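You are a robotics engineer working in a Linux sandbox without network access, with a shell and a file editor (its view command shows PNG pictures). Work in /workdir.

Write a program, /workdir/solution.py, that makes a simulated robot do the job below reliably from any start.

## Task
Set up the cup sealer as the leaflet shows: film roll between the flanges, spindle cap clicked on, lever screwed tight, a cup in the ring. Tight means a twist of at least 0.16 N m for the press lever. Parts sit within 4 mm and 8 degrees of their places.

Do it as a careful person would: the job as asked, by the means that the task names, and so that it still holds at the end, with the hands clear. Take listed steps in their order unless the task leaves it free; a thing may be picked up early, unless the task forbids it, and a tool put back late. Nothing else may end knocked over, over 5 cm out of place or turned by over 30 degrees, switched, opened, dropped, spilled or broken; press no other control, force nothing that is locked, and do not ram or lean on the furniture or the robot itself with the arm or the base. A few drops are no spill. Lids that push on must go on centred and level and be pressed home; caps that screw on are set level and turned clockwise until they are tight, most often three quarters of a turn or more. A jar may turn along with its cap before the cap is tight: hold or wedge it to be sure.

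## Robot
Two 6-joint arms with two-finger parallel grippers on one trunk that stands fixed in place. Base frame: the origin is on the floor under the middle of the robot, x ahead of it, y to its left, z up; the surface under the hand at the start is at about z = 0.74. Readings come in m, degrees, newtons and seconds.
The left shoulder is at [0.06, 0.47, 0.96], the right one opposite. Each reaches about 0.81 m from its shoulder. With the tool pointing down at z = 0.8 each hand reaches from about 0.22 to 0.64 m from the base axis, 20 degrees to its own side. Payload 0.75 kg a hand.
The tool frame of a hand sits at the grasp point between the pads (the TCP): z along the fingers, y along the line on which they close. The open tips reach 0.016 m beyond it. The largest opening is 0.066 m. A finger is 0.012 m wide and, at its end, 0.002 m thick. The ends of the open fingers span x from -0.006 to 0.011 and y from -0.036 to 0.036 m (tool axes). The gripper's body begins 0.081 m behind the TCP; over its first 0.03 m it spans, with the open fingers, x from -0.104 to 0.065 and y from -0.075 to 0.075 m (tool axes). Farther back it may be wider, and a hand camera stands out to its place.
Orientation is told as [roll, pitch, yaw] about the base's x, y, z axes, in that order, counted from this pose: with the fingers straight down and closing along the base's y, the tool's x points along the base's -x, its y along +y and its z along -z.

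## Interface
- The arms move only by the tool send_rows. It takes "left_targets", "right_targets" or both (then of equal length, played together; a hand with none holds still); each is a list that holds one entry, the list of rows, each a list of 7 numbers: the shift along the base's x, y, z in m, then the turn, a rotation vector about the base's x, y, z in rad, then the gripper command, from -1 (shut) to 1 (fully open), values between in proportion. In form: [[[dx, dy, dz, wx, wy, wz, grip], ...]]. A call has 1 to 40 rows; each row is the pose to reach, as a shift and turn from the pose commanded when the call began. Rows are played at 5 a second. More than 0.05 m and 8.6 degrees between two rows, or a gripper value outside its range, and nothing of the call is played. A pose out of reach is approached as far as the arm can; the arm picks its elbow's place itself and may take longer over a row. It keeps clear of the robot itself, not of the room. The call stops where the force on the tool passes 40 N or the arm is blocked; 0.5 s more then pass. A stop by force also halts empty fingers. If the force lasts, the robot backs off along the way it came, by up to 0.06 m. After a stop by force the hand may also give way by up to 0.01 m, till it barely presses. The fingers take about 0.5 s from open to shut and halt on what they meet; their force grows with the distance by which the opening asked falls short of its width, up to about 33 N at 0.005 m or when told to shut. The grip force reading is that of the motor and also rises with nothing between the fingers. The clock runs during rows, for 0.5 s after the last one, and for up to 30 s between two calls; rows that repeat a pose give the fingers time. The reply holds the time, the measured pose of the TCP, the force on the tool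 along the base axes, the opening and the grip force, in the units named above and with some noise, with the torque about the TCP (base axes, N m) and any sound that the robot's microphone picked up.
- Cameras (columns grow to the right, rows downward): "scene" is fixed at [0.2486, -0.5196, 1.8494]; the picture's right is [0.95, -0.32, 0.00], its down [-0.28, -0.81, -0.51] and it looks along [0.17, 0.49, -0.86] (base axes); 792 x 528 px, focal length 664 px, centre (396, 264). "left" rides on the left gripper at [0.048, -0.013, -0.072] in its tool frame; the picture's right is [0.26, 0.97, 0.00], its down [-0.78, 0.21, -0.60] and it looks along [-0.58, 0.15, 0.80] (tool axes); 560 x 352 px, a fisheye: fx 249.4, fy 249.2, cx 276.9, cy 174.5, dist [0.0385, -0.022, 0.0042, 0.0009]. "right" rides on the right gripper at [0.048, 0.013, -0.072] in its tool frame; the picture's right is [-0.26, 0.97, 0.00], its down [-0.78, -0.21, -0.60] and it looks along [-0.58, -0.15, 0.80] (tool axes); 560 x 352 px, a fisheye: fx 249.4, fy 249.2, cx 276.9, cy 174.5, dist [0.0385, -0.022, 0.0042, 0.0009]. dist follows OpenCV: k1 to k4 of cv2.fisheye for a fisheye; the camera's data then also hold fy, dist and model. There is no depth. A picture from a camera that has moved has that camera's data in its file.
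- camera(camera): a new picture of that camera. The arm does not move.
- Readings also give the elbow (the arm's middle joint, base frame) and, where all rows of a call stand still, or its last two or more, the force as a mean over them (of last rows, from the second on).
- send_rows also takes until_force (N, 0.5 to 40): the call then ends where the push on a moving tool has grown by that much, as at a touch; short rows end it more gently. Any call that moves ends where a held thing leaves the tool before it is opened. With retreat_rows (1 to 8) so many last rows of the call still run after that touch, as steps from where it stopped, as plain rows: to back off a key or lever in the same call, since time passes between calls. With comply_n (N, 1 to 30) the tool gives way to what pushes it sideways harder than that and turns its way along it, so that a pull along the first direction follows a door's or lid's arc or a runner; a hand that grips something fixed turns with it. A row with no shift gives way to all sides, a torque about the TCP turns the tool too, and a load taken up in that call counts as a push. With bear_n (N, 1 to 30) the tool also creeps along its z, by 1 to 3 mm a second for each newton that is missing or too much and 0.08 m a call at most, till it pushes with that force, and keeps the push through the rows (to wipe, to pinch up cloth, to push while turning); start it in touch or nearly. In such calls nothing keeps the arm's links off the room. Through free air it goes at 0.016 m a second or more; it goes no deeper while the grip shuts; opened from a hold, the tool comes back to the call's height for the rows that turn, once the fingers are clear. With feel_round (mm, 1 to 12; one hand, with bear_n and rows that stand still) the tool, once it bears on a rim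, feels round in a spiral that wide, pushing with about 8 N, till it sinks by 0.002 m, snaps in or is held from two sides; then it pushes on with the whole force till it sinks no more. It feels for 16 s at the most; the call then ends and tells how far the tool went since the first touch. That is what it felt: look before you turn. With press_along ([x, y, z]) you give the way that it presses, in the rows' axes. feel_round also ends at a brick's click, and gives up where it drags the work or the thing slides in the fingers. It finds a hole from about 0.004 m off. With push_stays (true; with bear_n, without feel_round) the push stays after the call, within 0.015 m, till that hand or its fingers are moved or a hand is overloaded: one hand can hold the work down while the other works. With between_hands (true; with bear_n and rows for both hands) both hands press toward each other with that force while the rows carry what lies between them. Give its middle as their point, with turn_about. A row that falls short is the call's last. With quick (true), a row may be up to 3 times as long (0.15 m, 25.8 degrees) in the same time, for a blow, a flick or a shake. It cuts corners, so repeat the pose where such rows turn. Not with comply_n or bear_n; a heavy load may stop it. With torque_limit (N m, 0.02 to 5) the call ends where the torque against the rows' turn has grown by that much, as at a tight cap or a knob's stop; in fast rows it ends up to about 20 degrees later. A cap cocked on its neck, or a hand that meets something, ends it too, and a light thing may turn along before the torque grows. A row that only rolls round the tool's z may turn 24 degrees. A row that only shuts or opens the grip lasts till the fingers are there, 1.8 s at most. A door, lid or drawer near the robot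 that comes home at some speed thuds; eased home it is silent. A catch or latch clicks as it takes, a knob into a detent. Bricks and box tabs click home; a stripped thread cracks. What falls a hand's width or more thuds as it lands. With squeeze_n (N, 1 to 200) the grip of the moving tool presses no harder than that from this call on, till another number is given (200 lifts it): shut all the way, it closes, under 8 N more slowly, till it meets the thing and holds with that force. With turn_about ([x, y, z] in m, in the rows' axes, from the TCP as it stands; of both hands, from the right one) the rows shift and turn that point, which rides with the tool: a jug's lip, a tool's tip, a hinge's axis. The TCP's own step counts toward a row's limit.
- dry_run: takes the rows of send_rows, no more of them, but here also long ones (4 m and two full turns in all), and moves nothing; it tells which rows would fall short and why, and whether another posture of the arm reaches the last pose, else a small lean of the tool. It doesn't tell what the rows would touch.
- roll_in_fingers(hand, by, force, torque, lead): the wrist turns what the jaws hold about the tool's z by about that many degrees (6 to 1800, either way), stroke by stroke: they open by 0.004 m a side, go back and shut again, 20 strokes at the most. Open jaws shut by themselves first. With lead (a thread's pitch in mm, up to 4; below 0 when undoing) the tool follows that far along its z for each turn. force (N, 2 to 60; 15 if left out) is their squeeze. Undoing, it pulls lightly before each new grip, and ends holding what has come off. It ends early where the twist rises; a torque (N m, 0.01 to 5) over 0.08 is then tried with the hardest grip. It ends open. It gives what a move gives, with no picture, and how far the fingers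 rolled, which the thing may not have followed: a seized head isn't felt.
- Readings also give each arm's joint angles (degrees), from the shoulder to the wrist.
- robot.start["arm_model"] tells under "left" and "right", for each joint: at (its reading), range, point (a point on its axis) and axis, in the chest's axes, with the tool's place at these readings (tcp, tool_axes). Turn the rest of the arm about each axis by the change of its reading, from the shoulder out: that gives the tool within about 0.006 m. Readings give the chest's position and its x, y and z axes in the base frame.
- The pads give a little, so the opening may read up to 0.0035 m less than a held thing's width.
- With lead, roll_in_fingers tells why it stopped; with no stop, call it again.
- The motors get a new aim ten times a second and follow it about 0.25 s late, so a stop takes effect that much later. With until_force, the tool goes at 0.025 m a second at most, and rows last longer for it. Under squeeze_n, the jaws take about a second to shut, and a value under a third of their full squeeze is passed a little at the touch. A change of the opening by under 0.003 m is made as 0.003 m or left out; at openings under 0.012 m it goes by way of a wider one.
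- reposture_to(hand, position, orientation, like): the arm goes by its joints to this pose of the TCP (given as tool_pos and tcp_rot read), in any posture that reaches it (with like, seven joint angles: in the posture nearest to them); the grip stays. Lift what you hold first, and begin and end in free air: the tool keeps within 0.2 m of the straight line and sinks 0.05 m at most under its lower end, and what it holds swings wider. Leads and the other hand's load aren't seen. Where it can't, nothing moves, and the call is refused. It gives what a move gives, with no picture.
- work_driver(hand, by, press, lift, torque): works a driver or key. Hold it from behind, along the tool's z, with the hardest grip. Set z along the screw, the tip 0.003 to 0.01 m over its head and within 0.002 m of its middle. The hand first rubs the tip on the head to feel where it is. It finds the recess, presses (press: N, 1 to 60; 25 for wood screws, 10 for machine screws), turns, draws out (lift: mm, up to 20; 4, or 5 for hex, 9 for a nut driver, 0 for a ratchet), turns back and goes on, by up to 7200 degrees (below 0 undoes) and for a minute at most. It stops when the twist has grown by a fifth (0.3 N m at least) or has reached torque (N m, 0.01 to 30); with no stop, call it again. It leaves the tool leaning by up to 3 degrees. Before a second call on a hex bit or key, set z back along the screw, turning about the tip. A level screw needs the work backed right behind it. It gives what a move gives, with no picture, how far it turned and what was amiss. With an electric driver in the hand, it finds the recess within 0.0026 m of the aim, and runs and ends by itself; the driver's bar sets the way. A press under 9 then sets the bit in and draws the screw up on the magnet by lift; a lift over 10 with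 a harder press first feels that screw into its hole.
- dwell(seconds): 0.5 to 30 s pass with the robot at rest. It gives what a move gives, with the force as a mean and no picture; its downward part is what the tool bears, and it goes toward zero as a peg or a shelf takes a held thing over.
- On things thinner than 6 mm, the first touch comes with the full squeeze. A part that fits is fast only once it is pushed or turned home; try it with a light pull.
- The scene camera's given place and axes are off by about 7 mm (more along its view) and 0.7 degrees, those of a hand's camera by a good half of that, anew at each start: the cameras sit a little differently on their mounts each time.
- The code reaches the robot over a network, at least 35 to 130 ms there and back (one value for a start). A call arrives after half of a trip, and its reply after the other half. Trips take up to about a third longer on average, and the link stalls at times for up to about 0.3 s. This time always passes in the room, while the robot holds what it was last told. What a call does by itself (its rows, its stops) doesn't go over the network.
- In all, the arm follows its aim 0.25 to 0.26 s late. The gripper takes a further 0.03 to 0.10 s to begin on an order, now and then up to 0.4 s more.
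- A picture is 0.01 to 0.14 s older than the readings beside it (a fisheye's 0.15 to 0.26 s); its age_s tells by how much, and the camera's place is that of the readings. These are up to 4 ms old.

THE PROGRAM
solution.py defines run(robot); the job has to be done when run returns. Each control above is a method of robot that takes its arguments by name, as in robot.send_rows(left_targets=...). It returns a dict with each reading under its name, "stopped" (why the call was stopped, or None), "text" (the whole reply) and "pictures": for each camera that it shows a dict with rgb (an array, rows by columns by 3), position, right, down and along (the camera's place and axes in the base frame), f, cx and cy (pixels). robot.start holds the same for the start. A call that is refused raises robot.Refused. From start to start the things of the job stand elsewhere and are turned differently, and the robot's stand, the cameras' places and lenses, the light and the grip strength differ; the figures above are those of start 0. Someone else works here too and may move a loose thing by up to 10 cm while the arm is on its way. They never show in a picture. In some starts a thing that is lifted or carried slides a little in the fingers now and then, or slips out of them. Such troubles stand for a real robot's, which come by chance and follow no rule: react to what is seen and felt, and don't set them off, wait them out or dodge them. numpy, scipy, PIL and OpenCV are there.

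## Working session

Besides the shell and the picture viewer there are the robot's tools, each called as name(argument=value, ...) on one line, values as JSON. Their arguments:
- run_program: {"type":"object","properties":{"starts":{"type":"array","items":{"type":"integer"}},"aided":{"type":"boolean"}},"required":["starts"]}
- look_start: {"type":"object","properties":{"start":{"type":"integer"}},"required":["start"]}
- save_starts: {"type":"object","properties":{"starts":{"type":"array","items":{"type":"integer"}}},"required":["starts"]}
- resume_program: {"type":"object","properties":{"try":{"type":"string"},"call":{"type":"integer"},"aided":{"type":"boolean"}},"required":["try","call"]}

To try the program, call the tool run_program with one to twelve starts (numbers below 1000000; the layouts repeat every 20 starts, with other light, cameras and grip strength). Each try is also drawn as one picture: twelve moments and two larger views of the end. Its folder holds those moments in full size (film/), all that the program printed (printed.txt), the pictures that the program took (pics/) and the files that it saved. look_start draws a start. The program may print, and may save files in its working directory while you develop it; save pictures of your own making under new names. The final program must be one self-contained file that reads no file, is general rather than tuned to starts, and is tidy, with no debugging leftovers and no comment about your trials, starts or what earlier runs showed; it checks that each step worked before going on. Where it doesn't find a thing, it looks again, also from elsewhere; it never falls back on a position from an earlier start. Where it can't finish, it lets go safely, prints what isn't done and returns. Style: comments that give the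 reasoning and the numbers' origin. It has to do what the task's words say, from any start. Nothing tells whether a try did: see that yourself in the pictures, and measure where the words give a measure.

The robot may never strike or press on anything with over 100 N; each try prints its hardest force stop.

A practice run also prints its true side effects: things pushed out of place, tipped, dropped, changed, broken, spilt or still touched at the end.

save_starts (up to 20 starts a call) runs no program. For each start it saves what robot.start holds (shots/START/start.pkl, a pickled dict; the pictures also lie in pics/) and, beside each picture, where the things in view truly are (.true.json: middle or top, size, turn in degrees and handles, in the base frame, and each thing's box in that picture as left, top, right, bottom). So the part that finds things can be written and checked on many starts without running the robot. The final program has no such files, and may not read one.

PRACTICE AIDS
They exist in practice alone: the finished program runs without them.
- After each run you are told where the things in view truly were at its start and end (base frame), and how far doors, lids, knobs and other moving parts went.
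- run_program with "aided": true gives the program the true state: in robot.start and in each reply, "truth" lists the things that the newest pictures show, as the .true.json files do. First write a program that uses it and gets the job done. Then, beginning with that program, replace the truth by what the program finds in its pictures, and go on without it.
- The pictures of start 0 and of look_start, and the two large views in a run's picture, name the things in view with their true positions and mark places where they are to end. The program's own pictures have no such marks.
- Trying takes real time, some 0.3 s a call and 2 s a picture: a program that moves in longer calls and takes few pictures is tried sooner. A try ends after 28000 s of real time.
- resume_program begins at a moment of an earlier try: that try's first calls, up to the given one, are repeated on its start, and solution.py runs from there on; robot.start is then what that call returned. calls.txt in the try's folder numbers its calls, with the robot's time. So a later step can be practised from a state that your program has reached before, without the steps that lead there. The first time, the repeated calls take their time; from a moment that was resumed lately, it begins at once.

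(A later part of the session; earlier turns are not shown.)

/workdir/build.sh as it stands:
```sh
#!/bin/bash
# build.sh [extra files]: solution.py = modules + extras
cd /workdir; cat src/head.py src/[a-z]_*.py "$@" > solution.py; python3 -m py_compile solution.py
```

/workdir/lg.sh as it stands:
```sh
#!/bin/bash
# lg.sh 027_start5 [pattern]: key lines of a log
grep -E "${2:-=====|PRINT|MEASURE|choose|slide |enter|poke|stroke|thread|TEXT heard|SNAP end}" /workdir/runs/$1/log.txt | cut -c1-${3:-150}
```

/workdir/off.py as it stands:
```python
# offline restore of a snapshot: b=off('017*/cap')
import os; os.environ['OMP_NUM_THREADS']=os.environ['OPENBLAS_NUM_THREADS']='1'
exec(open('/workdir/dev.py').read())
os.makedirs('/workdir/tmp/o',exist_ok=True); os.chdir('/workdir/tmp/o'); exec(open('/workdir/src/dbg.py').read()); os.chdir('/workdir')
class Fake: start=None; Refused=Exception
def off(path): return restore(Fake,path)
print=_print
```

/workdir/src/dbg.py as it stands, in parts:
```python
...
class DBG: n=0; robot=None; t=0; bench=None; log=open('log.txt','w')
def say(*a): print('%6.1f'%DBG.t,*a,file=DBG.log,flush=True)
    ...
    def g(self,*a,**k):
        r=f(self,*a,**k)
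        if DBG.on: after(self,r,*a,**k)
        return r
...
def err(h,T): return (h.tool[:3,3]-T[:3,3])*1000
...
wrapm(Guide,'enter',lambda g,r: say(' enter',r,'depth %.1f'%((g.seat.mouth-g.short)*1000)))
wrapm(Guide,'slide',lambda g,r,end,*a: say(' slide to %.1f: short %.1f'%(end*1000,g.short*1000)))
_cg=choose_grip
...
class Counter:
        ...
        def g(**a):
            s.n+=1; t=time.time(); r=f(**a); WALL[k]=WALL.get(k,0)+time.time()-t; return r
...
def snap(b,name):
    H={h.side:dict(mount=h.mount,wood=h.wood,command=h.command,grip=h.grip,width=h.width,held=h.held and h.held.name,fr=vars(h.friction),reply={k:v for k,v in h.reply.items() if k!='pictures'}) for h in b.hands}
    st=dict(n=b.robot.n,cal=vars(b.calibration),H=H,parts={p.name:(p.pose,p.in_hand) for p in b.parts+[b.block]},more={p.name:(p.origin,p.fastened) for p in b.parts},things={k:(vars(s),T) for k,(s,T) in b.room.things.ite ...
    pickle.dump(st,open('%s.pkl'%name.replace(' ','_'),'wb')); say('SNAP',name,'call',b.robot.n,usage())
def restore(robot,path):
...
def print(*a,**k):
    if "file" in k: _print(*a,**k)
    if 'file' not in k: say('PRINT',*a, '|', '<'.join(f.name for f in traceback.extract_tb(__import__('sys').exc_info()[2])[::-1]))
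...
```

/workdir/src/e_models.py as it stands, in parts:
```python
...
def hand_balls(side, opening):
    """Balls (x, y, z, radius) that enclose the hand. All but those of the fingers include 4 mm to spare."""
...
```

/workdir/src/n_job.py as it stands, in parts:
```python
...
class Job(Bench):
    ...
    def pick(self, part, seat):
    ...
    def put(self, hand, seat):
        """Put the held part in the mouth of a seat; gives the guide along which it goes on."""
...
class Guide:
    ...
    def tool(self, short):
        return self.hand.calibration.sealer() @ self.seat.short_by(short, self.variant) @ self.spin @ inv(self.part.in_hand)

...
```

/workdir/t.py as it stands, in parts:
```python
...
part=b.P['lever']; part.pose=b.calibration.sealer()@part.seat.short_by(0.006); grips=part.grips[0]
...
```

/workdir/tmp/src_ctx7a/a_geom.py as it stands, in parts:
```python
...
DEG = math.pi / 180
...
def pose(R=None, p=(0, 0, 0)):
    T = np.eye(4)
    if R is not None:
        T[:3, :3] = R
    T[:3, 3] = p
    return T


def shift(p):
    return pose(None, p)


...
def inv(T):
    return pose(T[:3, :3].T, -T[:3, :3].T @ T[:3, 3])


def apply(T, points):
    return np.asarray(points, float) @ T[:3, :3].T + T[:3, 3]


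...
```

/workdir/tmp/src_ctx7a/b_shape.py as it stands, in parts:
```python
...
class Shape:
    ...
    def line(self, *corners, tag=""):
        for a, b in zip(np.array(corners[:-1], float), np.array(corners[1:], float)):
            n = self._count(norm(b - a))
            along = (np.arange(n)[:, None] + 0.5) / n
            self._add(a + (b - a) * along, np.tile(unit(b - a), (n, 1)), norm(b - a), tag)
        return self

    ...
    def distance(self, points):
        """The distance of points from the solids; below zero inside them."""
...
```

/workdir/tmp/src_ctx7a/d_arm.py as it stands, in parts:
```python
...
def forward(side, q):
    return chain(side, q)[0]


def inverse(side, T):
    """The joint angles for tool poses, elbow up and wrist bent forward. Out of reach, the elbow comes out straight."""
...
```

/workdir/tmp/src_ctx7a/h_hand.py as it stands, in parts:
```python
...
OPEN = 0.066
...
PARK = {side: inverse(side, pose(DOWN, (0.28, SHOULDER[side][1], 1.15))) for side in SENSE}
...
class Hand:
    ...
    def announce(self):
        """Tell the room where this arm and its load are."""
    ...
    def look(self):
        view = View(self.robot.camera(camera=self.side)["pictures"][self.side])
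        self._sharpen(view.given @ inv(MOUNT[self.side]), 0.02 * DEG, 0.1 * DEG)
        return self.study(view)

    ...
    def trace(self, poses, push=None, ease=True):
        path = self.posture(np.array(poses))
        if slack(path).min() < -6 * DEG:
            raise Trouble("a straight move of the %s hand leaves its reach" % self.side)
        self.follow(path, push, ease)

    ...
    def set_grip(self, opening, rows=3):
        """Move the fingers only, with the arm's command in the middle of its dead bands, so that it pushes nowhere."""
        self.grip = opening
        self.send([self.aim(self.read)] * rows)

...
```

View /workdir/runs/028_start10/f023.jpg

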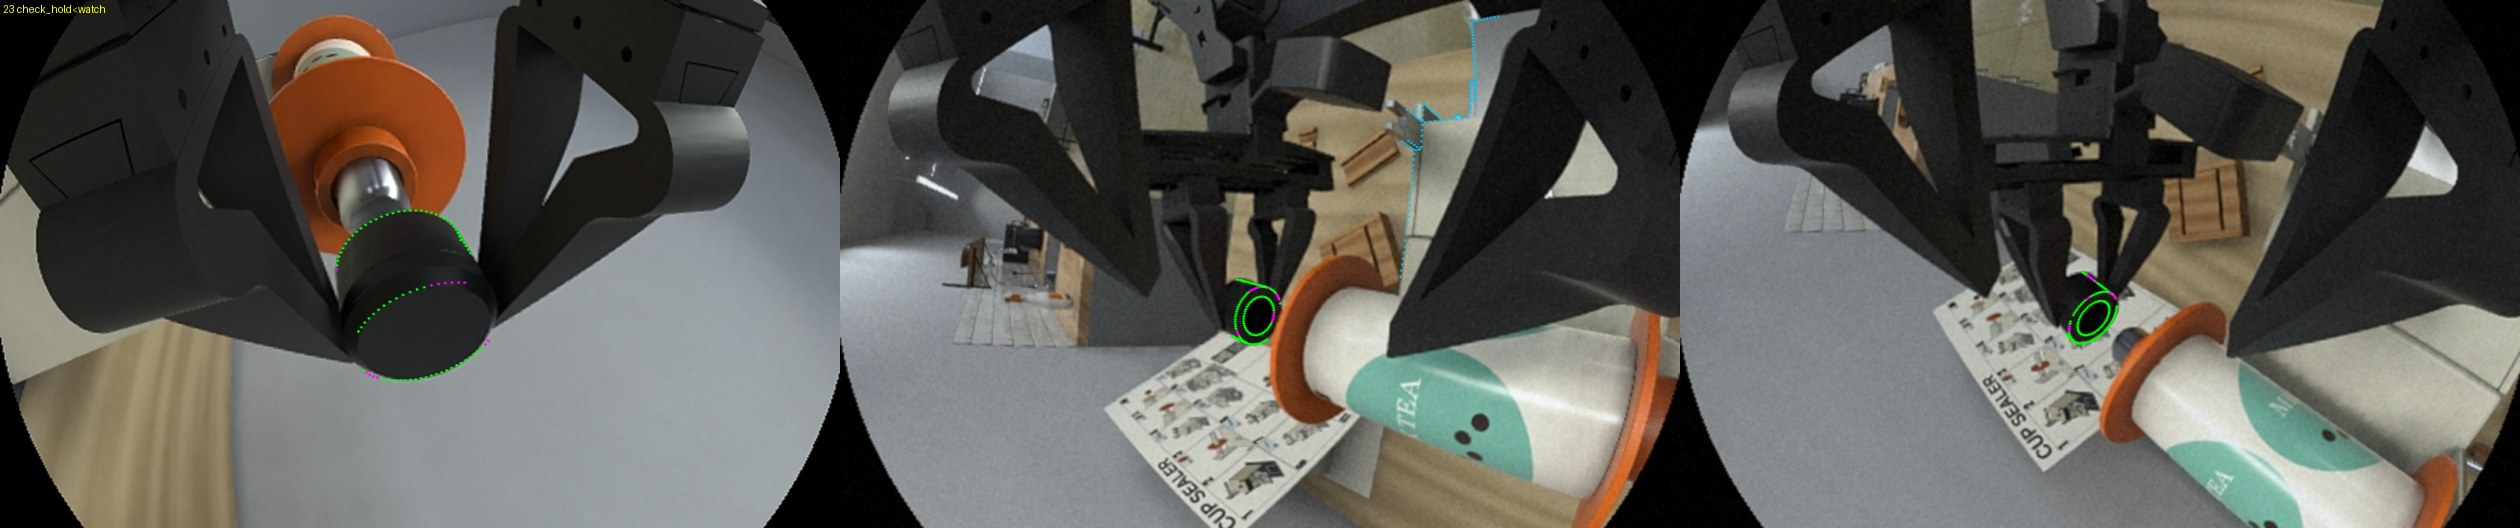

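```bash
cd /workdir && cat > src/try1.py <<'E'
def run(robot):
    b=restore(robot,'028_start10/cap'); part=b.P['cap']
    hand=b.pick(part,part.entry); g=b.put(hand,part.entry)
    def shot(tag):
        v=hand.look(); Image.fromarray(v.rgb[::-1,::-1]).save('x_%s.png'%tag)
        say(tag,'call',b.robot.n,'short %.1f'%(g.short*1000),'err',err(hand,g.tool(0)),'F',hand.force,'open %.1f'%(hand.opening*1000),hand.sounds)
    shot('a')
    hand.line(g.tool(0),0.04,g.tool(g.short),g.way*3); shot('b')
    for k,f in enumerate(range(6,22,3)):
        hand.trace([g.tool(0)]*5,f*g.way); shot('c%d'%k)
        if hand.sounds: break
    snap(b,'pressed')
    hand.set_grip(0.0); shot('d')
    hand.set_grip(0.0385,4); shot('e')
    hand.set_grip(0.048,4); shot('f')
E
./build.sh src/dbg.py src/try1.py
```

```text
(no output)
```

resume_program(try="028_start10", call=152)

```text
start 10: the program ran to its end; ended at 549 s after 42 calls; force stops 0; side effects: none; picture: runs/029_start10/film.png
truly, at the start (base frame, m): orange flange middle [0.547, -0.148, 0.788], turned 118.0 degrees; orange flange middle [0.586, -0.221, 0.788], turned 118.0 degrees; film roll middle [0.403, -0.2, 0.776], turned -149.0 degrees; steel roller middle [0.671, 0.326, 0.766], turned 78.0 degrees; blue winder middle [0.592, 0.385, 0.766], turned 93.0 degrees; drip pan middle [0.318, 0.504, 0.756], turned -108.0 degrees; cup ring middle [0.335, 0.293, 0.75], turned -125.0 degrees; plastic cup middle [0.479, 0.324, 0.792], turned -93.0 degrees; spindle cap middle [0.355, -0.342, 0.768], turned -86.0 degrees; press lever middle [0.505, 0.546, 0.753], turned -175.0 degrees; roll rest middle [0.403, -0.2, 0.746], turned -60.0 degrees
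truly, at the end (base frame, m): orange flange middle [0.615, 0.169, 1.054], turned -180.0 degrees; orange flange middle [0.615, 0.018, 1.054], turned 0.0 degrees; film roll middle [0.615, 0.094, 1.054], turned 0.0 degrees; steel roller middle [0.671, 0.326, 0.766], turned 78.0 degrees; blue winder middle [0.592, 0.385, 0.766], turned 93.0 degrees; drip pan middle [0.318, 0.504, 0.756], turned -108.0 degrees; cup ring middle [0.335, 0.293, 0.75], turned -125.0 degrees; plastic cup middle [0.479, 0.324, 0.792], turned -93.0 degrees; spindle cap middle [0.615, -0.008, 1.054], turned 2.0 degrees; press lever middle [0.505, 0.546, 0.753], turned -175.0 degrees; flange rest middle [0.566, -0.185, 0.753], turned -62.0 degrees; roll rest middle [0.404, -0.2, 0.746], turned -60.0 degrees; lever block middle [0.49, 0.48, 0.765], turned -90.0 degrees; leaflet middle [0.837, -0.308, 0.873], turned -86.0 degrees
```

```bash
cd /workdir && tail -22 runs/029_start10/log.txt | cut -c1-150; python3 - <<'E'
from PIL import Image
import glob
fs=sorted(glob.glob('runs/029_start10/x_*.png')); ims=[Image.open(f).crop((170,60,390,280)).resize((330,330),Image.LANCZOS).point(lambda v:255*(v/255)**0.6) for f in fs]
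W=Image.new('RGB',(330*4,330*3))
for k,i in enumerate(ims): W.paste(i,(k%4*330,k//4*330))
W.save('tmp/a.png'); print(fs)
E
```

```text
 519.5   travel l [ -0. -24.  96.  -0. 108.  -0.] err [ 0.  -0.3  0.1  0.1 -0.5  0.1]
 519.5   fit f004 check_hold<watch share 0.70 support 120 z [-0.1  0.4 -1.3  0.3 -0.7 -0.2] sealer - 0.68/66 -
 522.1   line r err [-0.5  1.3  2.1] F [-2.1 -2.   0.2] q [ 49.  42.  58. -87.  39.   9.]
 523.5   settle 0.9 [-0.5 -0.9  0.8]
 526.5   line r err [ 1.8 -2.1 -0.3] F [ 0.5  0.1 -1.3] q [ 50.  45.  52. -84.  40.   5.]
 526.5  enter True depth 7.9
 526.5 a call 174 short 8.4 err [ 2.  -8.4 -0.7] F [ 0.5  0.1 -1.3] open 36.2 []
 528.7   line r err [ 2.4 -1.6 -0.2] F [ -9.5 -15.5  -1.2] q [ 50.  47.  49. -82.  41.   3.]
 528.7 b call 176 short 1.2 err [ 2.6 -1.2 -0.3] F [ -9.5 -15.5  -1.2] open 36.2 []
 531.1 c0 call 178 short 1.1 err [ 2.8 -1.1 -0.1] F [ -6.7 -13.8  -2.5] open 35.8 []
 533.6 c1 call 180 short 0.3 err [ 2.7 -0.3 -0.4] F [ -1.9 -12.    0.9] open 35.8 []
 536.0 c2 call 182 short -1.3 err [ 2.4  1.2 -0.7] F [  0.7 -13.4   2.9] open 35.8 []
 538.5 c3 call 184 short -2.7 err [ 2.3  2.6 -0.9] F [  5.2 -12.7   5.4] open 35.8 []
 540.9 c4 call 186 short -4.6 err [ 1.9  4.5 -0.7] F [  1.5 -19.5   2.4] open 35.8 []
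 543.5 c5 call 188 short -7.9 err [ 1.2  7.7 -0.3] F [ -0.5 -23.2   1.6] open 35.8 []
 543.5 SNAP pressed call 188 wall 475 cpu 5 rss 164 MB send_rows 84 camera 12
 545.2   grip 35.8 force 25.1
 545.2 d call 190 short -6.5 err [2.4 6.4 0.1] F [-9.3 -9.3 -1.6] open 35.8 []
 546.8   grip 39.4 force 0.7
 546.8 e call 192 short -6.5 err [2.8 6.3 1.5] F [-7.7 -7.2 -2.6] open 39.4 []
 548.5   grip 48.3 force 0.2
 548.5 f call 194 short -6.3 err [3.3 6.2 2. ] F [-3.7 -5.3  0.1] open 48.3 []
['runs/029_start10/x_a.png', 'runs/029_start10/x_b.png', 'runs/029_start10/x_c0.png', 'runs/029_start10/x_c1.png', 'runs/029_start10/x_c2.png', 'runs/029_start10/x_c3.png', 'runs/029_start10/x_c4.png', 'runs/029_start10/x_c5.png', 'runs/029_start10/x_d.png', 'runs/029_start10/x_e.png', 'runs/029_start10/x_f.png']
```

View /workdir/tmp/a.png

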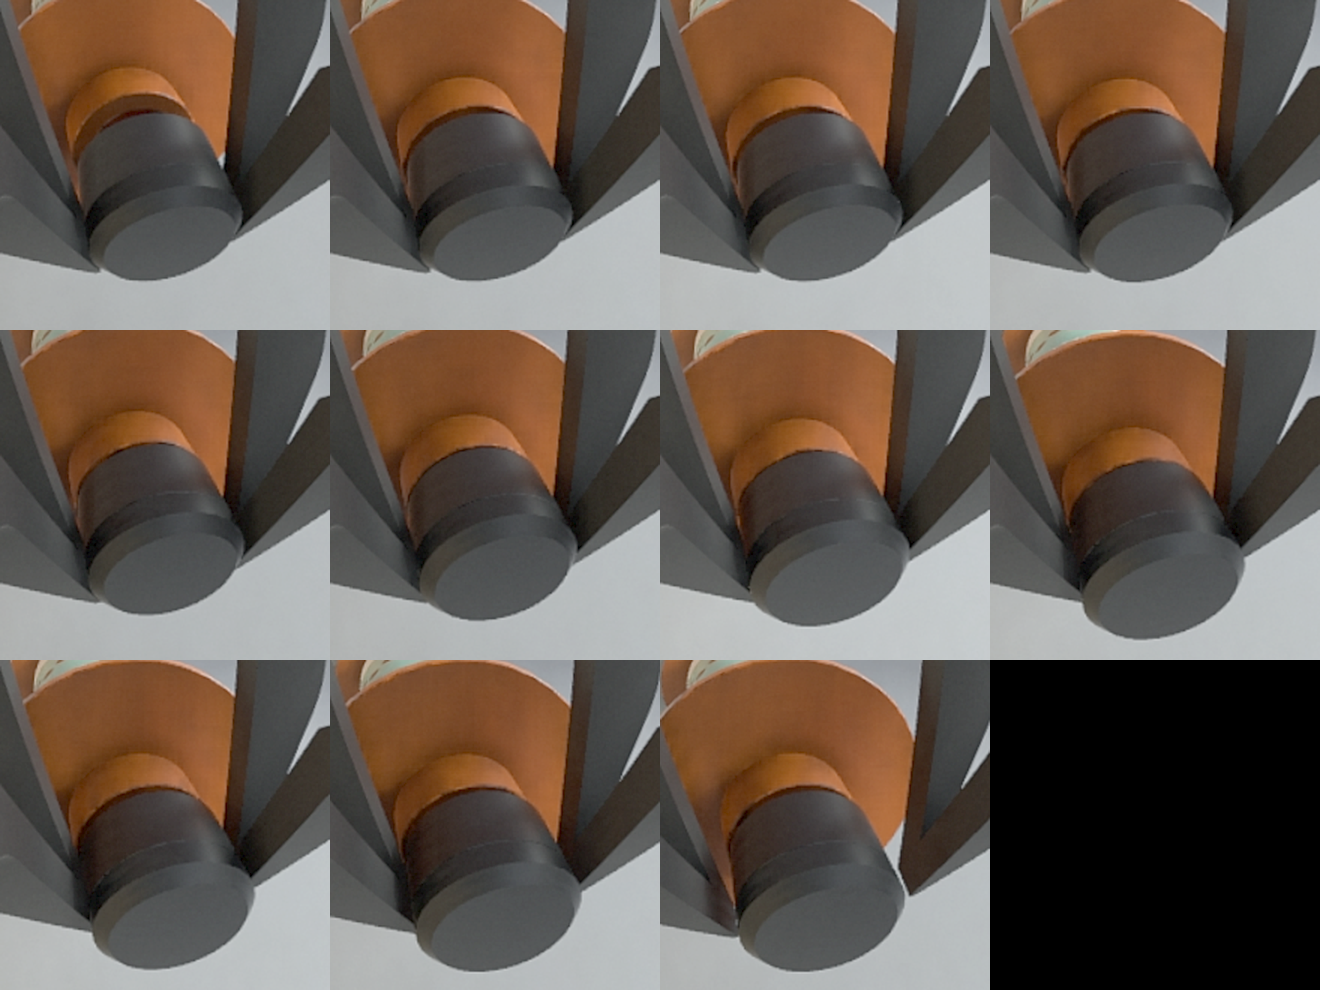

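```bash
cd /workdir && for s in 3 0; do echo "-- $s"; awk '/===== pan/{f=1} /PRINT/{if(f){print;exit}} f' runs/028_start$s/log.txt | grep -v "travel\|choose" | cut -c1-150 | tail -32; done
```

```text
-- 3
 897.3   grip 49.5 force 22.7
 899.3   line l err [ 1.  -3.1  5.3] F [ 1.  -3.7  2. ] q [ 65.  28. 106. -21.  41.  80.]
 899.3  slide to 36.0: short 34.8
 900.7   grip 61.6 force 0.1
 903.7   line l err [-1.2 -0.1 -0.8] F [-1.3  0.6 -1.2] q [ 67.  20. 106. -18.  49.  79.]
 914.6   fit f042 fit<measure share 0.74 support 264 z [-1.5  0.3  0.2  0.9  0.6 -0.4] sealer 0.70/353 0.71/554
 914.6 MEASURE pan short 32.1 aside 4.8 tilt 5.1
 914.6 slide pan 0.62 to 0 left 0 p [-56.    0.   34.7] z [ 0.5  0.  -0.9]
 926.3   fit f043 fit<close_fit share 0.72 support 413 z [ 0.3 -0.4  0.2 -0.2  0.  -0. ] sealer 0.70/353 0.71/554 0.76/391
 929.0   line l err [ 1.4 -1.3  1.2] F [ 0.5 -0.8  0.3] q [ 73.  22. 115. -48.  39. 112.]
 930.4   settle 1.0 [-1.1 -0.1 -0.1]
 933.2   line l err [ 0.8 -0.1  0.3] F [ 0.   1.2 -1.2] q [ 70.  27. 114. -51.  36. 115.]
 933.2   settle 0.8 [ 0.8 -0.1  0.3]
 935.0   grip 49.5 force 23.1
 937.8   line l err [-1.2 -4.   7.2] F [-6.4 -0.5  0.7] q [ 67.  29. 108. -47.  39. 105.]
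 937.8  slide to 0.0: short 1.0
 939.2   grip 61.6 force 0.0
 942.0   line l err [-1.   0.1 -0.7] F [-1.  -1.6 -2.4] q [ 71.  21. 111. -42.  45. 101.]
 950.3   fit f044 fit<measure share 0.73 support 277 z [-1.1 -0.2  0.2  0.4  0.3 -1.2] sealer 0.74/430 0.68/314
 950.3 MEASURE pan short -0.0 aside 5.1 tilt 4.7
 950.3 poke pan right merit 1.14 rating 1.14 short 1 end 0 [ 0.6  0.2 -0.8] [ 0.7  0.2 -0.7]
 950.3 poke pan left merit 1.16 rating 1.16 short 1 end 0 [ 0.7  0.1 -0.7] [ 0.8  0.1 -0.6]
 954.8   grip 65.9 force 0.0
 962.7   fit f045 fit<close_fit share 0.71 support 397 z [ 0.1  0.1  0.4  0.1  0.4 -0.1] sealer 0.74/430 0.68/314 0.69/432
 966.2   line l err [-0.1 -0.  -0. ] F [-0.1 -0.2 -0.8] q [ 75.  40.  94. -59.  57. 141.]
 966.2   settle 0.2 [-0.1 -0.  -0. ]
 972.2   line l err [-0.3  1.4 -0.2] F [ 0.1  0.4 -0.4] q [ 78.  44.  94. -67.  64. 146.]
 975.4   line l err [ 4.8  3.  -2.2] F [ 4.1 -1.6 -2.8] q [ 84.  40.  94. -62.  70. 144.]
 982.7   fit f046 fit<measure share 0.34 support 105 z [-1.5  3.3  0.8 -3.1  0.6 -1.7] sealer 0.72/453 0.72/322
 989.2   fit f047 fit<measure share 0.34 support 119 z [-0.8 -0.1 -0.2 -2.6  0.3 -1.5] sealer 0.72/453 0.72/322 0.71/587
 998.4   fit f048 fit<measure share 0.36 support 140 z [ 0.1 -0.  -0.  -2.4  0.1 -1.9] sealer 0.72/453 0.72/322 0.71/587 0.66/432
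 998.4 PRINT pan: the pan isn't seen where it was put | measure<g<finish<install
-- 0
 907.5   line l err [1.1 0.4 2. ] F [ 1.   0.7 -1. ] q [ 70.  19. 114. -13.  40.  79.]
 907.5   settle 1.5 [1.1 0.4 2. ]
 910.3   line l err [ 0.4 -0.9  0.4] F [ 0.8 -0.6 -1.4] q [ 69.  24. 113. -14.  36.  80.]
 910.3   settle 1.1 [ 0.4 -0.9  0.4]
 912.1   grip 49.3 force 32.9
 913.6   line l err [ 1.3 -2.2  6.7] F [-1.6  5.3  1.7] q [ 69.  25. 110. -14.  42.  80.]
 913.6  slide to 36.0: short 34.5
 915.0   grip 61.4 force 0.1
 918.0   line l err [ 0.4 -0.   0.5] F [ 0.5 -0.2 -1.3] q [ 71.  17. 108. -12.  51.  78.]
 928.0   fit f045 fit<measure share 0.75 support 268 z [-1.3  0.   0.1  0.5  0.4 -0.8] sealer 0.72/332 0.73/577
 928.0 MEASURE pan short 33.0 aside 4.7 tilt 4.8
 928.0 poke pan right merit -0.02 rating 0.48 short 33 end 7 [ 0.2  0.1 -1. ] [ 0.4  0.3 -0.9]
 928.0 poke pan left merit -0.26 rating 0.44 short 33 end 13 [ 0.2  0.1 -1. ] [ 0.3  0.1 -1. ]
 938.2   grip 65.9 force 0.1
 948.7   fit f046 fit<close_fit share 0.74 support 414 z [-0.  -0.1 -0.   0.1  0.  -0.1] sealer 0.72/332 0.73/577 0.68/369
 952.3   line r err [-0.1 -0.4  0.8] F [ 1.7  7.  -0.5] q [ 78.  55.  53. -13.  63.  79.]
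 952.3   settle 0.9 [-0.1 -0.4  0.8]
 957.4   line r err [ 0.4 -1.6 -4.3] F [ 0.5  0.8 -0.8] q [ 78.  46.  74. -30.  38.  97.]
 960.6   line r err [ 0.8  0.5 -0.5] F [ 1.4  6.2 -1.3] q [ 80.  37.  81. -30.  41.  98.]
 967.9   fit f047 fit<measure share 0.73 support 268 z [-0.1 -0.3  1.4  0.4 -0.8 -0.2] sealer 0.67/355 0.67/324
 967.9 MEASURE pan short 5.1 aside 5.1 tilt 7.0
 967.9 poke pan right merit 0.69 rating 0.69 short 5 end 0 [ 0.1  1.  -0.2] [ 0.2  1.  -0.2]
 967.9 poke pan left merit -9.00 rating -0.00 short 5 end 5 [ 1.   0.  -0.1] [ 1.   0.  -0.1]
 970.7   grip 65.9 force 0.1
 985.5   fit f048 fit<close_fit share 0.73 support 335 z [-0.2  0.2 -0.   0.  -0.   0.1] sealer 0.67/355 0.67/324 0.70/323
 989.0   line r err [ 1.2 -1.6 -0.9] F [ 0.3 -3.3 -1.1] q [ 59.  48. 107. 152.  57. 153.]
 991.8   settle 2.3 [ 0.5 -1.9 -1. ]
 997.7   line r err [ 3.8 -0.4  0.5] F [ 2.8 -0.2 -4.8] q [ 60.  48. 107. 157.  57. 152.]
1000.9   line r err [-1.2  2.7  3.5] F [-0.2  0.  -1.8] q [ 57.  42. 121. 154.  64. 149.]
1018.2   fit f049 fit<measure share 0.69 support 205 z [1.8 0.3 1.  2.8 0.3 1.4] sealer 0.72/349 0.68/446
1018.2 MEASURE pan short -8.4 aside 8.7 tilt 7.5
1018.2 PRINT pan: the pan has not stayed in its place | finish<install
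```

```bash
cd /workdir && for s in 3 0; do echo "-- $s"; awk '/===== pan/{f=1} /PRINT/{if(f){print;exit}} f' runs/028_start$s/log.txt | grep -v "travel\|choose" | cut -c1-150 | awk '/check_hold<watch/{n++; buf=""} {buf=buf"\n"$0} END{print buf}' | head -22; done; python3 - <<'E'
from PIL import Image
a=[Image.open('runs/028_start3/f%03d.jpg'%k) for k in (42,44)]
W=Image.new('RGB',(1680,1056))
for k,i in enumerate(a): W.paste(i,(0,528*k))
W.save('tmp/a.png')
E
```

```text
-- 3

 852.5   fit f039 check_hold<watch share 0.71 support 248 z [ 0.8 -0.1  0.   0.6  0.5 -1.1] sealer 0.79/82 0.73/310 0.70/212
 855.2   line l err [-1.2  0.2  0.8] F [-2.1  3.8 -1.6] q [ 59.  27. 100.   0.  53.  59.]
 857.6   line l err [ 1.2 -1.5  0.8] F [ 0.5 -0.7 -2.3] q [ 59.  29. 100.   1.  50.  59.]
 860.4   settle 1.0 [ 0.7 -0.8  1.1]
 862.8   line l err [ 0.6 -1.6  2.2] F [ 2.3 -2.3 -1.1] q [ 59.  30. 101.   1.  49.  59.]
 862.8  enter True depth -2.2
 864.5   line l err [-0.  -1.5  2.8] F [-0.7  0.1  1.4] q [ 59.  30. 101.   1.  49.  59.]
 864.5  slide to 47.4: short 47.4
 865.9   grip 61.6 force 0.1
 868.7   line l err [-0.2  1.1 -3.3] F [-0.3  1.8 -1.2] q [59. 24. 98.  1. 58. 59.]
 879.1   fit f040 fit<measure share 0.74 support 254 z [-1.5 -0.   0.1  1.  -0.1  0.4] sealer 0.71/256 0.69/409
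 879.1 MEASURE pan short 44.5 aside 4.6 tilt 4.9
 879.1 slide pan 0.35 to 36 left 0 p [-53.6   0.   35.7] z [ 0.3  0.  -1. ]
 889.8   fit f041 fit<close_fit share 0.74 support 422 z [ 0.1 -0.1 -0.   0.1  0.  -0. ] sealer 0.71/256 0.69/409 0.72/374
 892.5   line l err [ 0.2 -0.2  0.9] F [0.9 0.  0.4] q [ 66.  21. 112. -20.  39.  82.]
 892.5   settle 0.5 [ 0.2 -0.2  0.9]
 895.3   line l err [-0.7 -0.7 -0.1] F [ 0.8 -2.4 -0.3] q [ 65.  25. 111. -21.  34.  82.]
 895.3   settle 1.0 [-0.7 -0.7 -0.1]
 897.3   grip 49.5 force 22.7
 899.3   line l err [ 1.  -3.1  5.3] F [ 1.  -3.7  2. ] q [ 65.  28. 106. -21.  41.  80.]
 899.3  slide to 36.0: short 34.8
-- 0

 869.8   fit f042 check_hold<watch share 0.72 support 231 z [ 1.3  0.2 -0.6  0.7  1.5 -0.9] sealer 0.72/166 0.73/374 0.69/224
 872.4   line l err [-0.1 -0.3  0.4] F [-0.6  0.5 -0.8] q [ 70.  23. 108. -12.  47.  78.]
 874.8   line l err [ 0.1 -1.   0.9] F [-0.6  3.2 -1.6] q [ 70.  26. 109. -13.  44.  79.]
 877.5   settle 1.0 [-0.1 -0.9  1. ]
 880.0   line l err [-0.3 -1.   3.6] F [-0.5  0.1  0.6] q [ 70.  26. 109. -13.  43.  79.]
 880.0  enter True depth -3.7
 881.6   line l err [ 0.  -1.3  4.3] F [ 0.1  1.  -0.7] q [ 70.  26. 109. -13.  43.  79.]
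 881.6  slide to 39.3: short 39.2
 883.0   grip 61.4 force 0.0
 885.8   line l err [-1.  -0.5 -2.5] F [ 0.9 -6.3 -0.6] q [ 71.  19. 107. -11.  52.  78.]
 896.0   fit f043 fit<measure share 0.73 support 264 z [-1.4 -0.1 -0.2  0.5 -0.4  0. ] sealer 0.73/336 0.73/573
 896.0 MEASURE pan short 37.7 aside 5.2 tilt 5.0
 896.0 slide pan -0.28 to 36 left 0 p [-52.7   0.   35.8] z [ 0.2  0.  -1. ]
 905.0   fit f044 fit<close_fit share 0.72 support 413 z [ 0.1 -0.1  0.1  0.1  0.  -0.1] sealer 0.73/336 0.73/573 0.73/352
 907.5   line l err [1.1 0.4 2. ] F [ 1.   0.7 -1. ] q [ 70.  19. 114. -13.  40.  79.]
 907.5   settle 1.5 [1.1 0.4 2. ]
 910.3   line l err [ 0.4 -0.9  0.4] F [ 0.8 -0.6 -1.4] q [ 69.  24. 113. -14.  36.  80.]
 910.3   settle 1.1 [ 0.4 -0.9  0.4]
 912.1   grip 49.3 force 32.9
 913.6   line l err [ 1.3 -2.2  6.7] F [-1.6  5.3  1.7] q [ 69.  25. 110. -14.  42.  80.]
 913.6  slide to 36.0: short 34.5
```

View /workdir/tmp/a.png

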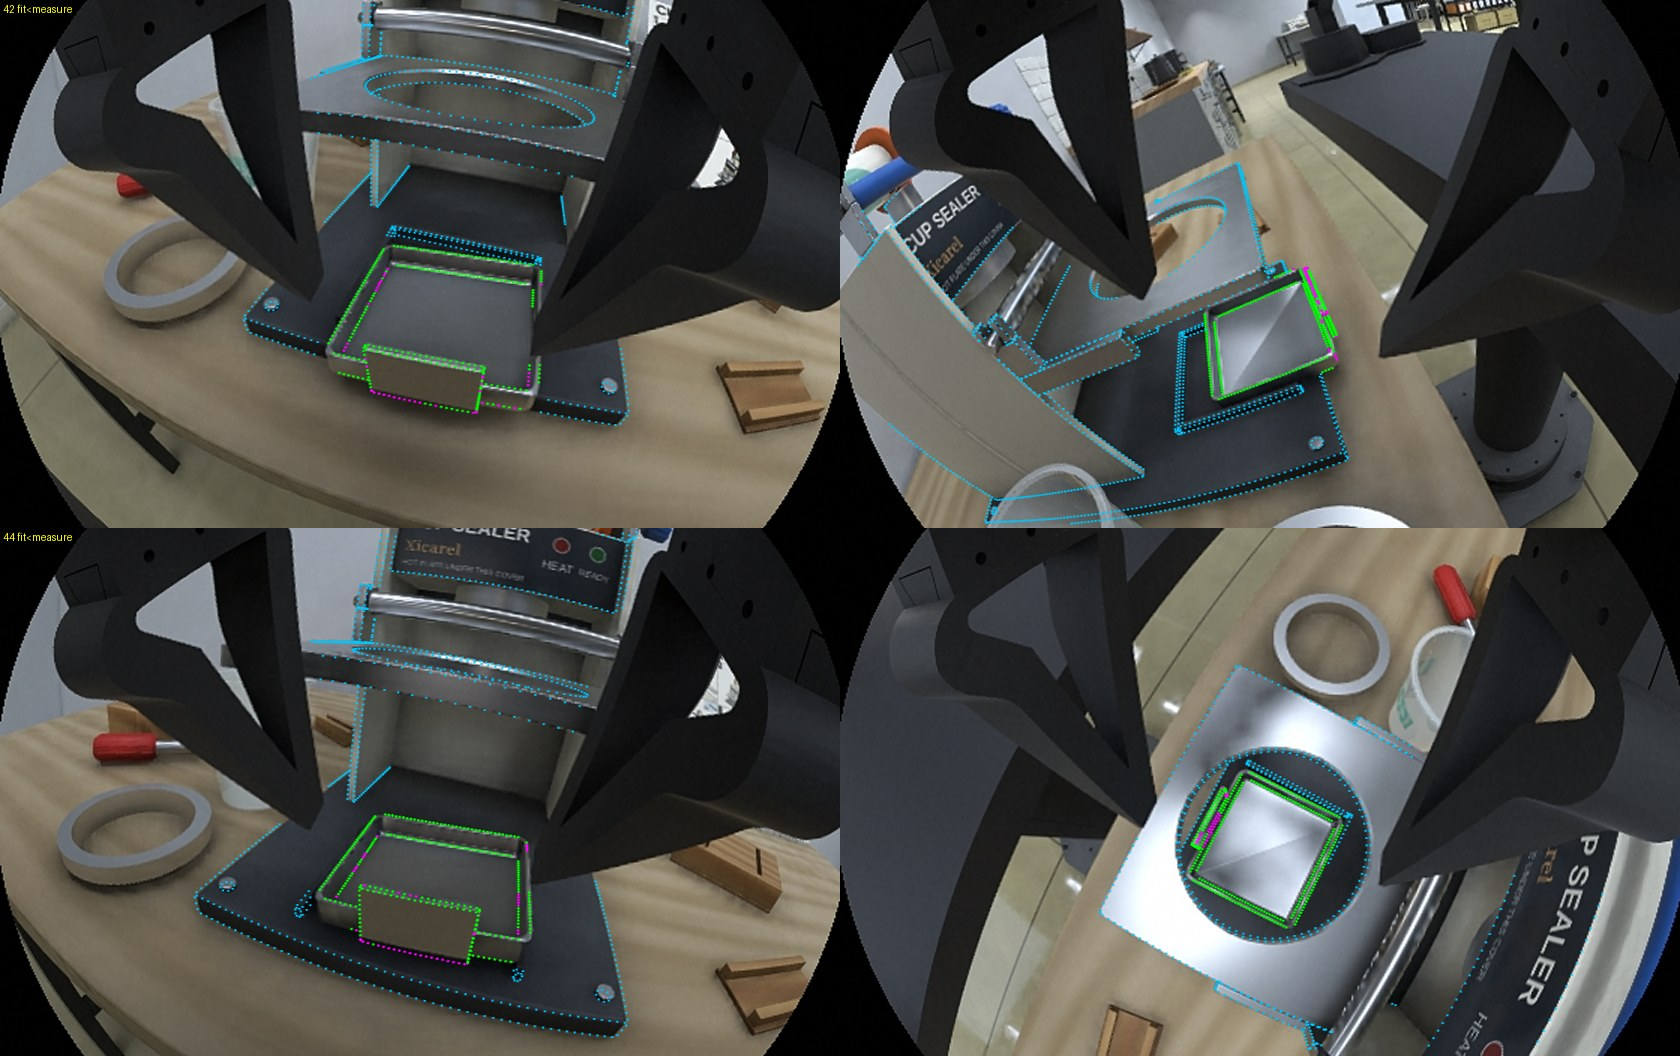

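```bash
cd /workdir && awk '/===== ring/{f=1} /===== cup/{exit} f' runs/028_start1/log.txt | cut -c1-150 | head -32; ./lg.sh 028_start2 "stroke|MEASURE lever"; for s in 1 2 13 15 17; do ./lg.sh 028_start$s "stroke"; grep torque runs/028_start$s/log.txt | awk '{printf "%s ",$3}' | sed 's/0\././g'; echo; done
```

```text
1037.6 ===== ring
1037.6 choose ring 1.13 left 0 p [32.5 38.7 28. ] z [ 0.  0. -1.]
1050.7   travel r [  0. -24.  96.   0. 108.   0.] err [-0.1 -0.6  0.6 -0.3 -0.4 -0.2]
1056.8   travel l [  33.   15.  116.   -1.   57. -101.] err [-0.2  0.3  0.2  0.4 -0.1 -0.4]
1056.8   fit f048 fit<close_fit share 0.73 support 199 z [-0.1 -0.3 -0.  -0.4 -0.2 -1.1] sealer 0.58/87
1056.8 choose ring 1.13 left 0 p [-25.3 -43.7  28. ] z [ 0.  0. -1.]
1064.2   travel l [ 48.  12. 123.   0.  46.  17.] err [ 0.2 -0.4  0.2 -0.2 -0.3  0.4]
1064.2   fit f049 fit<close_fit share 0.72 support 404 z [-0.  -0.1 -0.  -0.3 -0.1 -0.1] sealer 0.58/87 0.53/70
1066.8   line l err [-0.3  1.1 -2.1] F [ 0.3 -0.4 -2.6] q [ 48.  17. 124.   0.  40.  18.]
1066.8   settle 1.3 [-0.3  1.1 -2.1]
1069.4   line l err [-0.1 -0.  -0.2] F [-0.5  1.8 -1.2] q [ 48.  21. 125.   0.  34.  18.]
1069.4   settle 0.3 [-0.1 -0.  -0.2]
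1071.2   grip 0.0 force 25.7
1071.2 PRINT ring: the fingers closed to 0 mm on the ring | take<pick<bring<install
1072.7   grip 23.0 force 0.0
1075.5   line l err [-0.2 -0.1 -0.3] F [-0.7  1.7 -1.8] q [ 48.  12. 123.   0.  45.  19.]
1080.8   travel l [ 32.   9. 127.   3.  49. -67.] err [-0.1 -0.3  0.1  0.2  0.   0.1]
1080.8   fit f050 fit<measure share 0.03 support 17 z [ 0.2 -1.  -0.  -0.2  0.1 -0.1] sealer - 0.72/175
1086.6   travel l [  48.   17.  115.  -16.   52. -158.] err [ 0.   0.4 -0.3  0.3  0.6 -0.3]
1086.6   fit f051 fit<measure share 0.03 support 27 z [ 0.1  0.5  0.  -0.8  0.1  0.4] sealer - 0.72/175 0.77/103
1095.3   travel l [ 21.  51.  66.   8. 113. -83.] err [ 0.  -0.9  0.6 -0.2 -0.3  0.1]
1095.3   fit f052 fit<measure share 0.17 support 161 z [-0.3 -0.4 -0.  -2.9 -2.4  2.6] sealer - 0.72/175 0.77/103 0.60/195
1099.2   TEXT stopped in row 14 (left hand): the arm was blocked (hand on something outside); the commanded pose is now the measured one
1099.2 PRINT ring: the left arm was stopped: stopped in row 14 (left hand): the arm was blocked (hand on something outside); the commanded pose is now
1102.1   line l err [ 2.6  1.6 -5.2] F [-6.5  5.4 -2.7] q [ 31.  39.  60.   3. 124. -36.]
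1109.0   travel l [ 11.  21. 120.  29.  62. -95.] err [ 0.6  0.5 -0.2 -0.3 -0.5  0. ]
1109.0   fit f053 fit<measure share 0.23 support 95 z [ 0.9  0.6  0.  -4.1 -1.4  3.1] sealer 0.65/245 0.68/276
1116.1   travel l [ 44.   5. 131.  -1.  45.  28.] err [-0.2 -1.2  0.6  0.4 -0.4  0. ]
1116.1   fit f054 fit<measure share 0.19 support 133 z [ 0.6 -0.8 -0.  -3.5 -1.8  2.5] sealer 0.65/245 0.68/276 -
1121.7   travel l [ 44.  13. 119.   2.  49. 115.] err [ 0.1 -0.1  0.5  0.2  0.1  0.1]
1121.7   fit f055 fit<measure share 0.07 support 75 z [-0.6  1.1  0.  -0.2 -0.7  1.4] sealer 0.65/245 0.68/276 - -
1126.1   travel l [ 39.  -5. 111.  28.  79.  60.] err [-0.1 -0.1 -0.1 -0.2 -0.  -0.4]
1180.5 MEASURE lever short 9.5 aside 1.2 tilt 0.2
1180.5 stroke 10 right p [ -3.2  -3.8 142. ] z [0.6 0.8 0. ]
2595.8 MEASURE lever short 0.0 aside 0.8 tilt 1.4
1415.0 stroke 70 left p [ -2.2  -3.7 144.5] z [ 0.4  0.7 -0.5]
.19 .16 .21 .20 .25 .25 .25 .27 .24 .21 .26 .27 .23 .22 .22 .21 .26 .24 .23 .23 .23 .20 .27 .25 .23 .17 .21 .21 .22 .27 .23 .20 .27 .50 .51 .33 .32 
1180.5 stroke 10 right p [ -3.2  -3.8 142. ] z [0.6 0.8 0. ]
.28 .29 .31 .25 .34 .33 .32 .29 .32 .32 .36 .27 .34 .31 .28 .26 .28 .33 .35 .29 .29 .29 .34 .29 .31 .27 .31 .35 .34 .29 .29 .34 .32 .30 .31 .28 .33 .30 .27 .33 .30 .34 .34 .29 .32 .29 .33 .30 .31 .34 .30 .34 .34 .29 .32 .32 .35 .32 .31 .33 .30 .32 .33 .30 .35 .33 .29 .33 .32 .31 .35 .28 .33 .27 .35 .31 .28 .32 .31 .31 .36 .32 .30 .35 .28 .29 .31 .31 .32 .32 .29 .32 .34 .30 .30 .34 .33 .34 .30 .33 .31 .30 .30 .32 .32 .28 .30 .32 .32 .35 .33 .33 .34 .33 .28 .30 .33 .30 .30 .30 .29 .32 .33 .35 .32 .33 .34 .31 .29 .31 .31 .31 .31 .31 .30 .29 .31 .36 .26 .28 .36 .33 .31 .34 .34 .32 .31 .33 .28 .31 .31 .31 .33 .31 .33 .34 .37 .30 .31 .36 .30 .38 .29 .35 .32 .26 .30 .33 .36 .27 .30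 .30 .33 .32 .29 .34 .32 .31 .30 .30 .33 .35 .33 .30 .34 .31 .30 .33 .31 .31 .32 .37 .33 .32 .33 .34 .34 .33 .32 .36 .33 .32 .34 .35 .35 .29 .33 .33 .29 .31 .31 .34 .29 .31 .35 .34 .30 .32 .33 .28 .30 .27 .30 .31 .33 .32 .41 .50 .57 .56 
1170.6 stroke 70 left p [ -4.1  -1.5 160.5] z [ 0.8  0.3 -0.5]
.26 .28 .27 .23 .26 .22 .23 .23 .25 .21 .22 .25 .22 .19 .29 .26 .25 .29 .23 .25 .19 .23 .23 .27 .21 .28 .24 .20 .26 .19 .25 .24 .19 .32 .64 .52 .55 .60 
1358.9 stroke 80 left p [  0.8  -4.3 144.5] z [-0.2  0.9 -0.5]
.21 .22 .24 .18 .23 .25 .24 .23 .25 .24 .23 .22 .25 .23 .22 .25 .24 .22 .25 .24 .23 .19 .28 .26 .18 .23 .19 .26 .12 .26 .60 .55 .59 .57 
1166.7 stroke 80 left p [ -1.5  -4.1 144.5] z [ 0.3  0.8 -0.5]
.19 .20 .21 .20 .20 .23 .24 .20 .24 .21 .23 .20 .20 .21 .23 .22 .24 .20 .26 .20 .27 .24 .22 .26 .22 .28 .22 .20 .23 .20 .43 .36 .34 .46 
```

```bash
cd /workdir && python3 - <<'E'
from PIL import Image
a=[Image.open('runs/028_start1/f%03d.jpg'%k) for k in (49,50)]
W=Image.new('RGB',(1680,1056))
for k,i in enumerate(a): W.paste(i,(0,528*k))
W.resize((1260,792)).save('tmp/a.png')
E
awk '/===== ring/{f=1} /===== cup/{exit} f' runs/028_start1/log.txt | cut -c1-150 | sed -n '33,52p'
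```

```text
1130.7   travel l [ 35.  -4. 111.   1. 102. -12.] err [ 0.   0.5 -0.6  0.1  0.1  0.2]
1133.3   travel l [ 28.  -0. 104.  -2.  92.  -4.] err [ 0.1  0.2 -0.4 -0.2 -0.2  0. ]
1137.9   travel l [27. 12. 90. 28. 82. 65.] err [ 0.  -0.4  0.2  0.1  0.1  0.2]
1137.9 choose ring 1.13 left 0 p [49.7 -8.8 28. ] z [ 0.  0. -1.]
1147.5   travel l [ 40.  21. 110.   6.  70. -70.] err [ 0.1 -0.2 -0.   0.   0.1  0.3]
1147.5   fit f056 fit<close_fit share 0.74 support 213 z [-0.1 -0.   0.   0.1  0.4 -0.4] sealer 0.80/90
1147.5 choose ring 1.13 left 0 p [49.7 -8.8 28. ] z [ 0.  0. -1.]
1160.3   travel l [ 46.  15. 118.   0.  47. 125.] err [ 0.   0.3 -0.1 -0.1  0.1 -0.1]
1160.3   fit f057 fit<close_fit share 0.73 support 416 z [ 0.1  0.  -0.  -0.1 -0.1  0. ] sealer 0.80/90 -
1162.8   line l err [ 0.1  0.1 -0.4] F [-0.3 -0.1 -1.5] q [ 46.  19. 119.   0.  42. 126.]
1162.8   settle 0.2 [ 0.1  0.1 -0.4]
1165.5   line l err [ 0.5 -0.2  0.3] F [-3.   3.3  0.2] q [ 46.  24. 120.   0.  37. 126.]
1165.5   settle 0.6 [ 0.5 -0.2  0.3]
1167.3   grip 10.4 force 32.6
1170.5   line l err [ 0.6 -0.3  1. ] F [ 1.2 -0.4 -2. ] q [ 46.  15. 118.   0.  47. 126.]
1170.5   fit f058 check_hold<pick share 0.81 support 151 z [-0.3  0.  -0.9  1.8 -0.4  0.7] sealer 0.64/43
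1190.7   travel l [  54.   22.   83.   -0.   75. -137.] err [-0.  -0.6  0.3 -0.   0.   0.1]
1197.6   travel r [ 60.  11.  89.   3.  57. -41.] err [ 0.2 -0.2  0.6  0.1 -0.2 -0.1]
1204.5   travel r [ 88.  22.  89. -45.  65.  65.] err [ 0.1  0.4 -0.7 -0.6  0.5  0.4]
1213.2   travel r [  0. -24.  96.   0. 108.   0.] err [ 0.2 -0.7  0.5  0.  -0.5  0.1]
```

View /workdir/tmp/a.png

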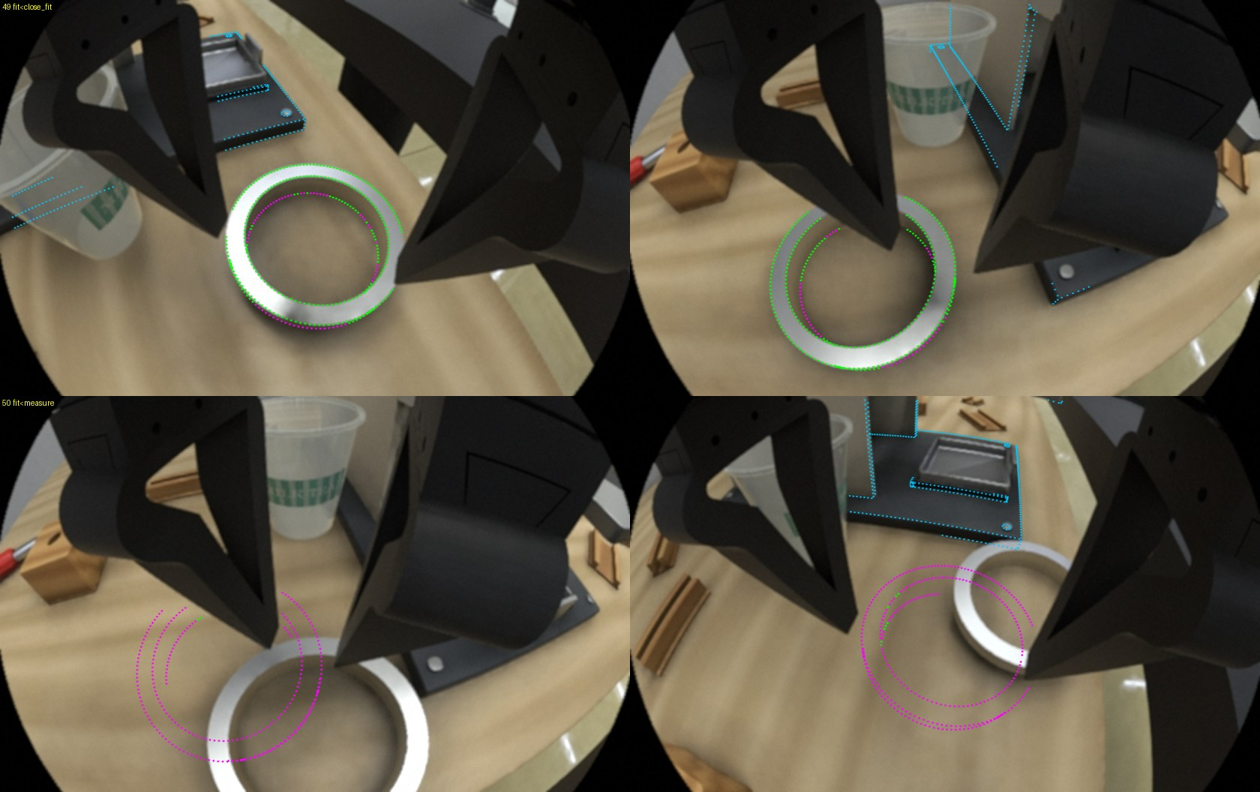

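```bash
cd /workdir && cat > t.py <<'E'
exec(open('off.py').read())
b=off('028_start1/ring'); DBG.on=False
h=b.hands[1]; r=b.hands[0]; r.read=PARK['right'].copy(); r.announce()
T=forward('left',np.array([31,39,60,3,124,-36])*DEG)@shift((0,0,.06)); q=inverse('left',T); print(q/DEG,T[:3,3]*1000,T[:3,2])
balls=hand_balls('left',OPEN)
for q in (np.array([21,51,66,8,113,-83])*DEG,q):
  T=forward('left',q); c=apply(T,balls[:,:3]); print(T[:3,3]*1000)
  for n,(s,P) in b.room.things.items():
    if n.startswith('left'): continue
    d=s.distance(apply(inv(P),c))-balls[:,3]
    if d.min()<0.06: print('  ',n,round(d.min()*1000),balls[d.argmin()]*1000)
print(b.P['cup'].pose[:3,3],b.P['ring'].pose[:3,3])
E
python3 t.py; grep -n "choose cup" -A2 runs/028_start1/log.txt | head -3 | cut -c1-150
```

```text
[ 31.3  33.   79.5   2.9 110.6 -36.4] [357.8 277.9 919.1] [-0.6  0.3 -0.7]
[410.9 307.9 839.5]
   sealer 47 [ -82.    6. -112.   29.]
   cup 33 [-12.   47.5 -50.   13. ]
[357.8 277.9 919.1]
   sealer 9 [ -82.   -6. -112.   29.]
   roller 45 [ -82.   -6. -112.   29.]
   winder 28 [ -82.   -6. -112.   29.]
[0.4 0.2 0.7] [0.3 0.3 0.7]
385:1235.1 choose cup 1.13 left 0 p [-15.7  43.2 111. ] z [ 0.  0. -1.]
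386-1246.8   travel l [ 23.  30.  75.  12.  89. -48.] err [ 0.2 -0.2  0.3  0.1 -0.   0. ]
387-1246.8   fit f061 fit<close_fit share 0.73 support 162 z [-0.   0.3 -0.   0.4  0.2  0.1] sealer 0.56/112
```

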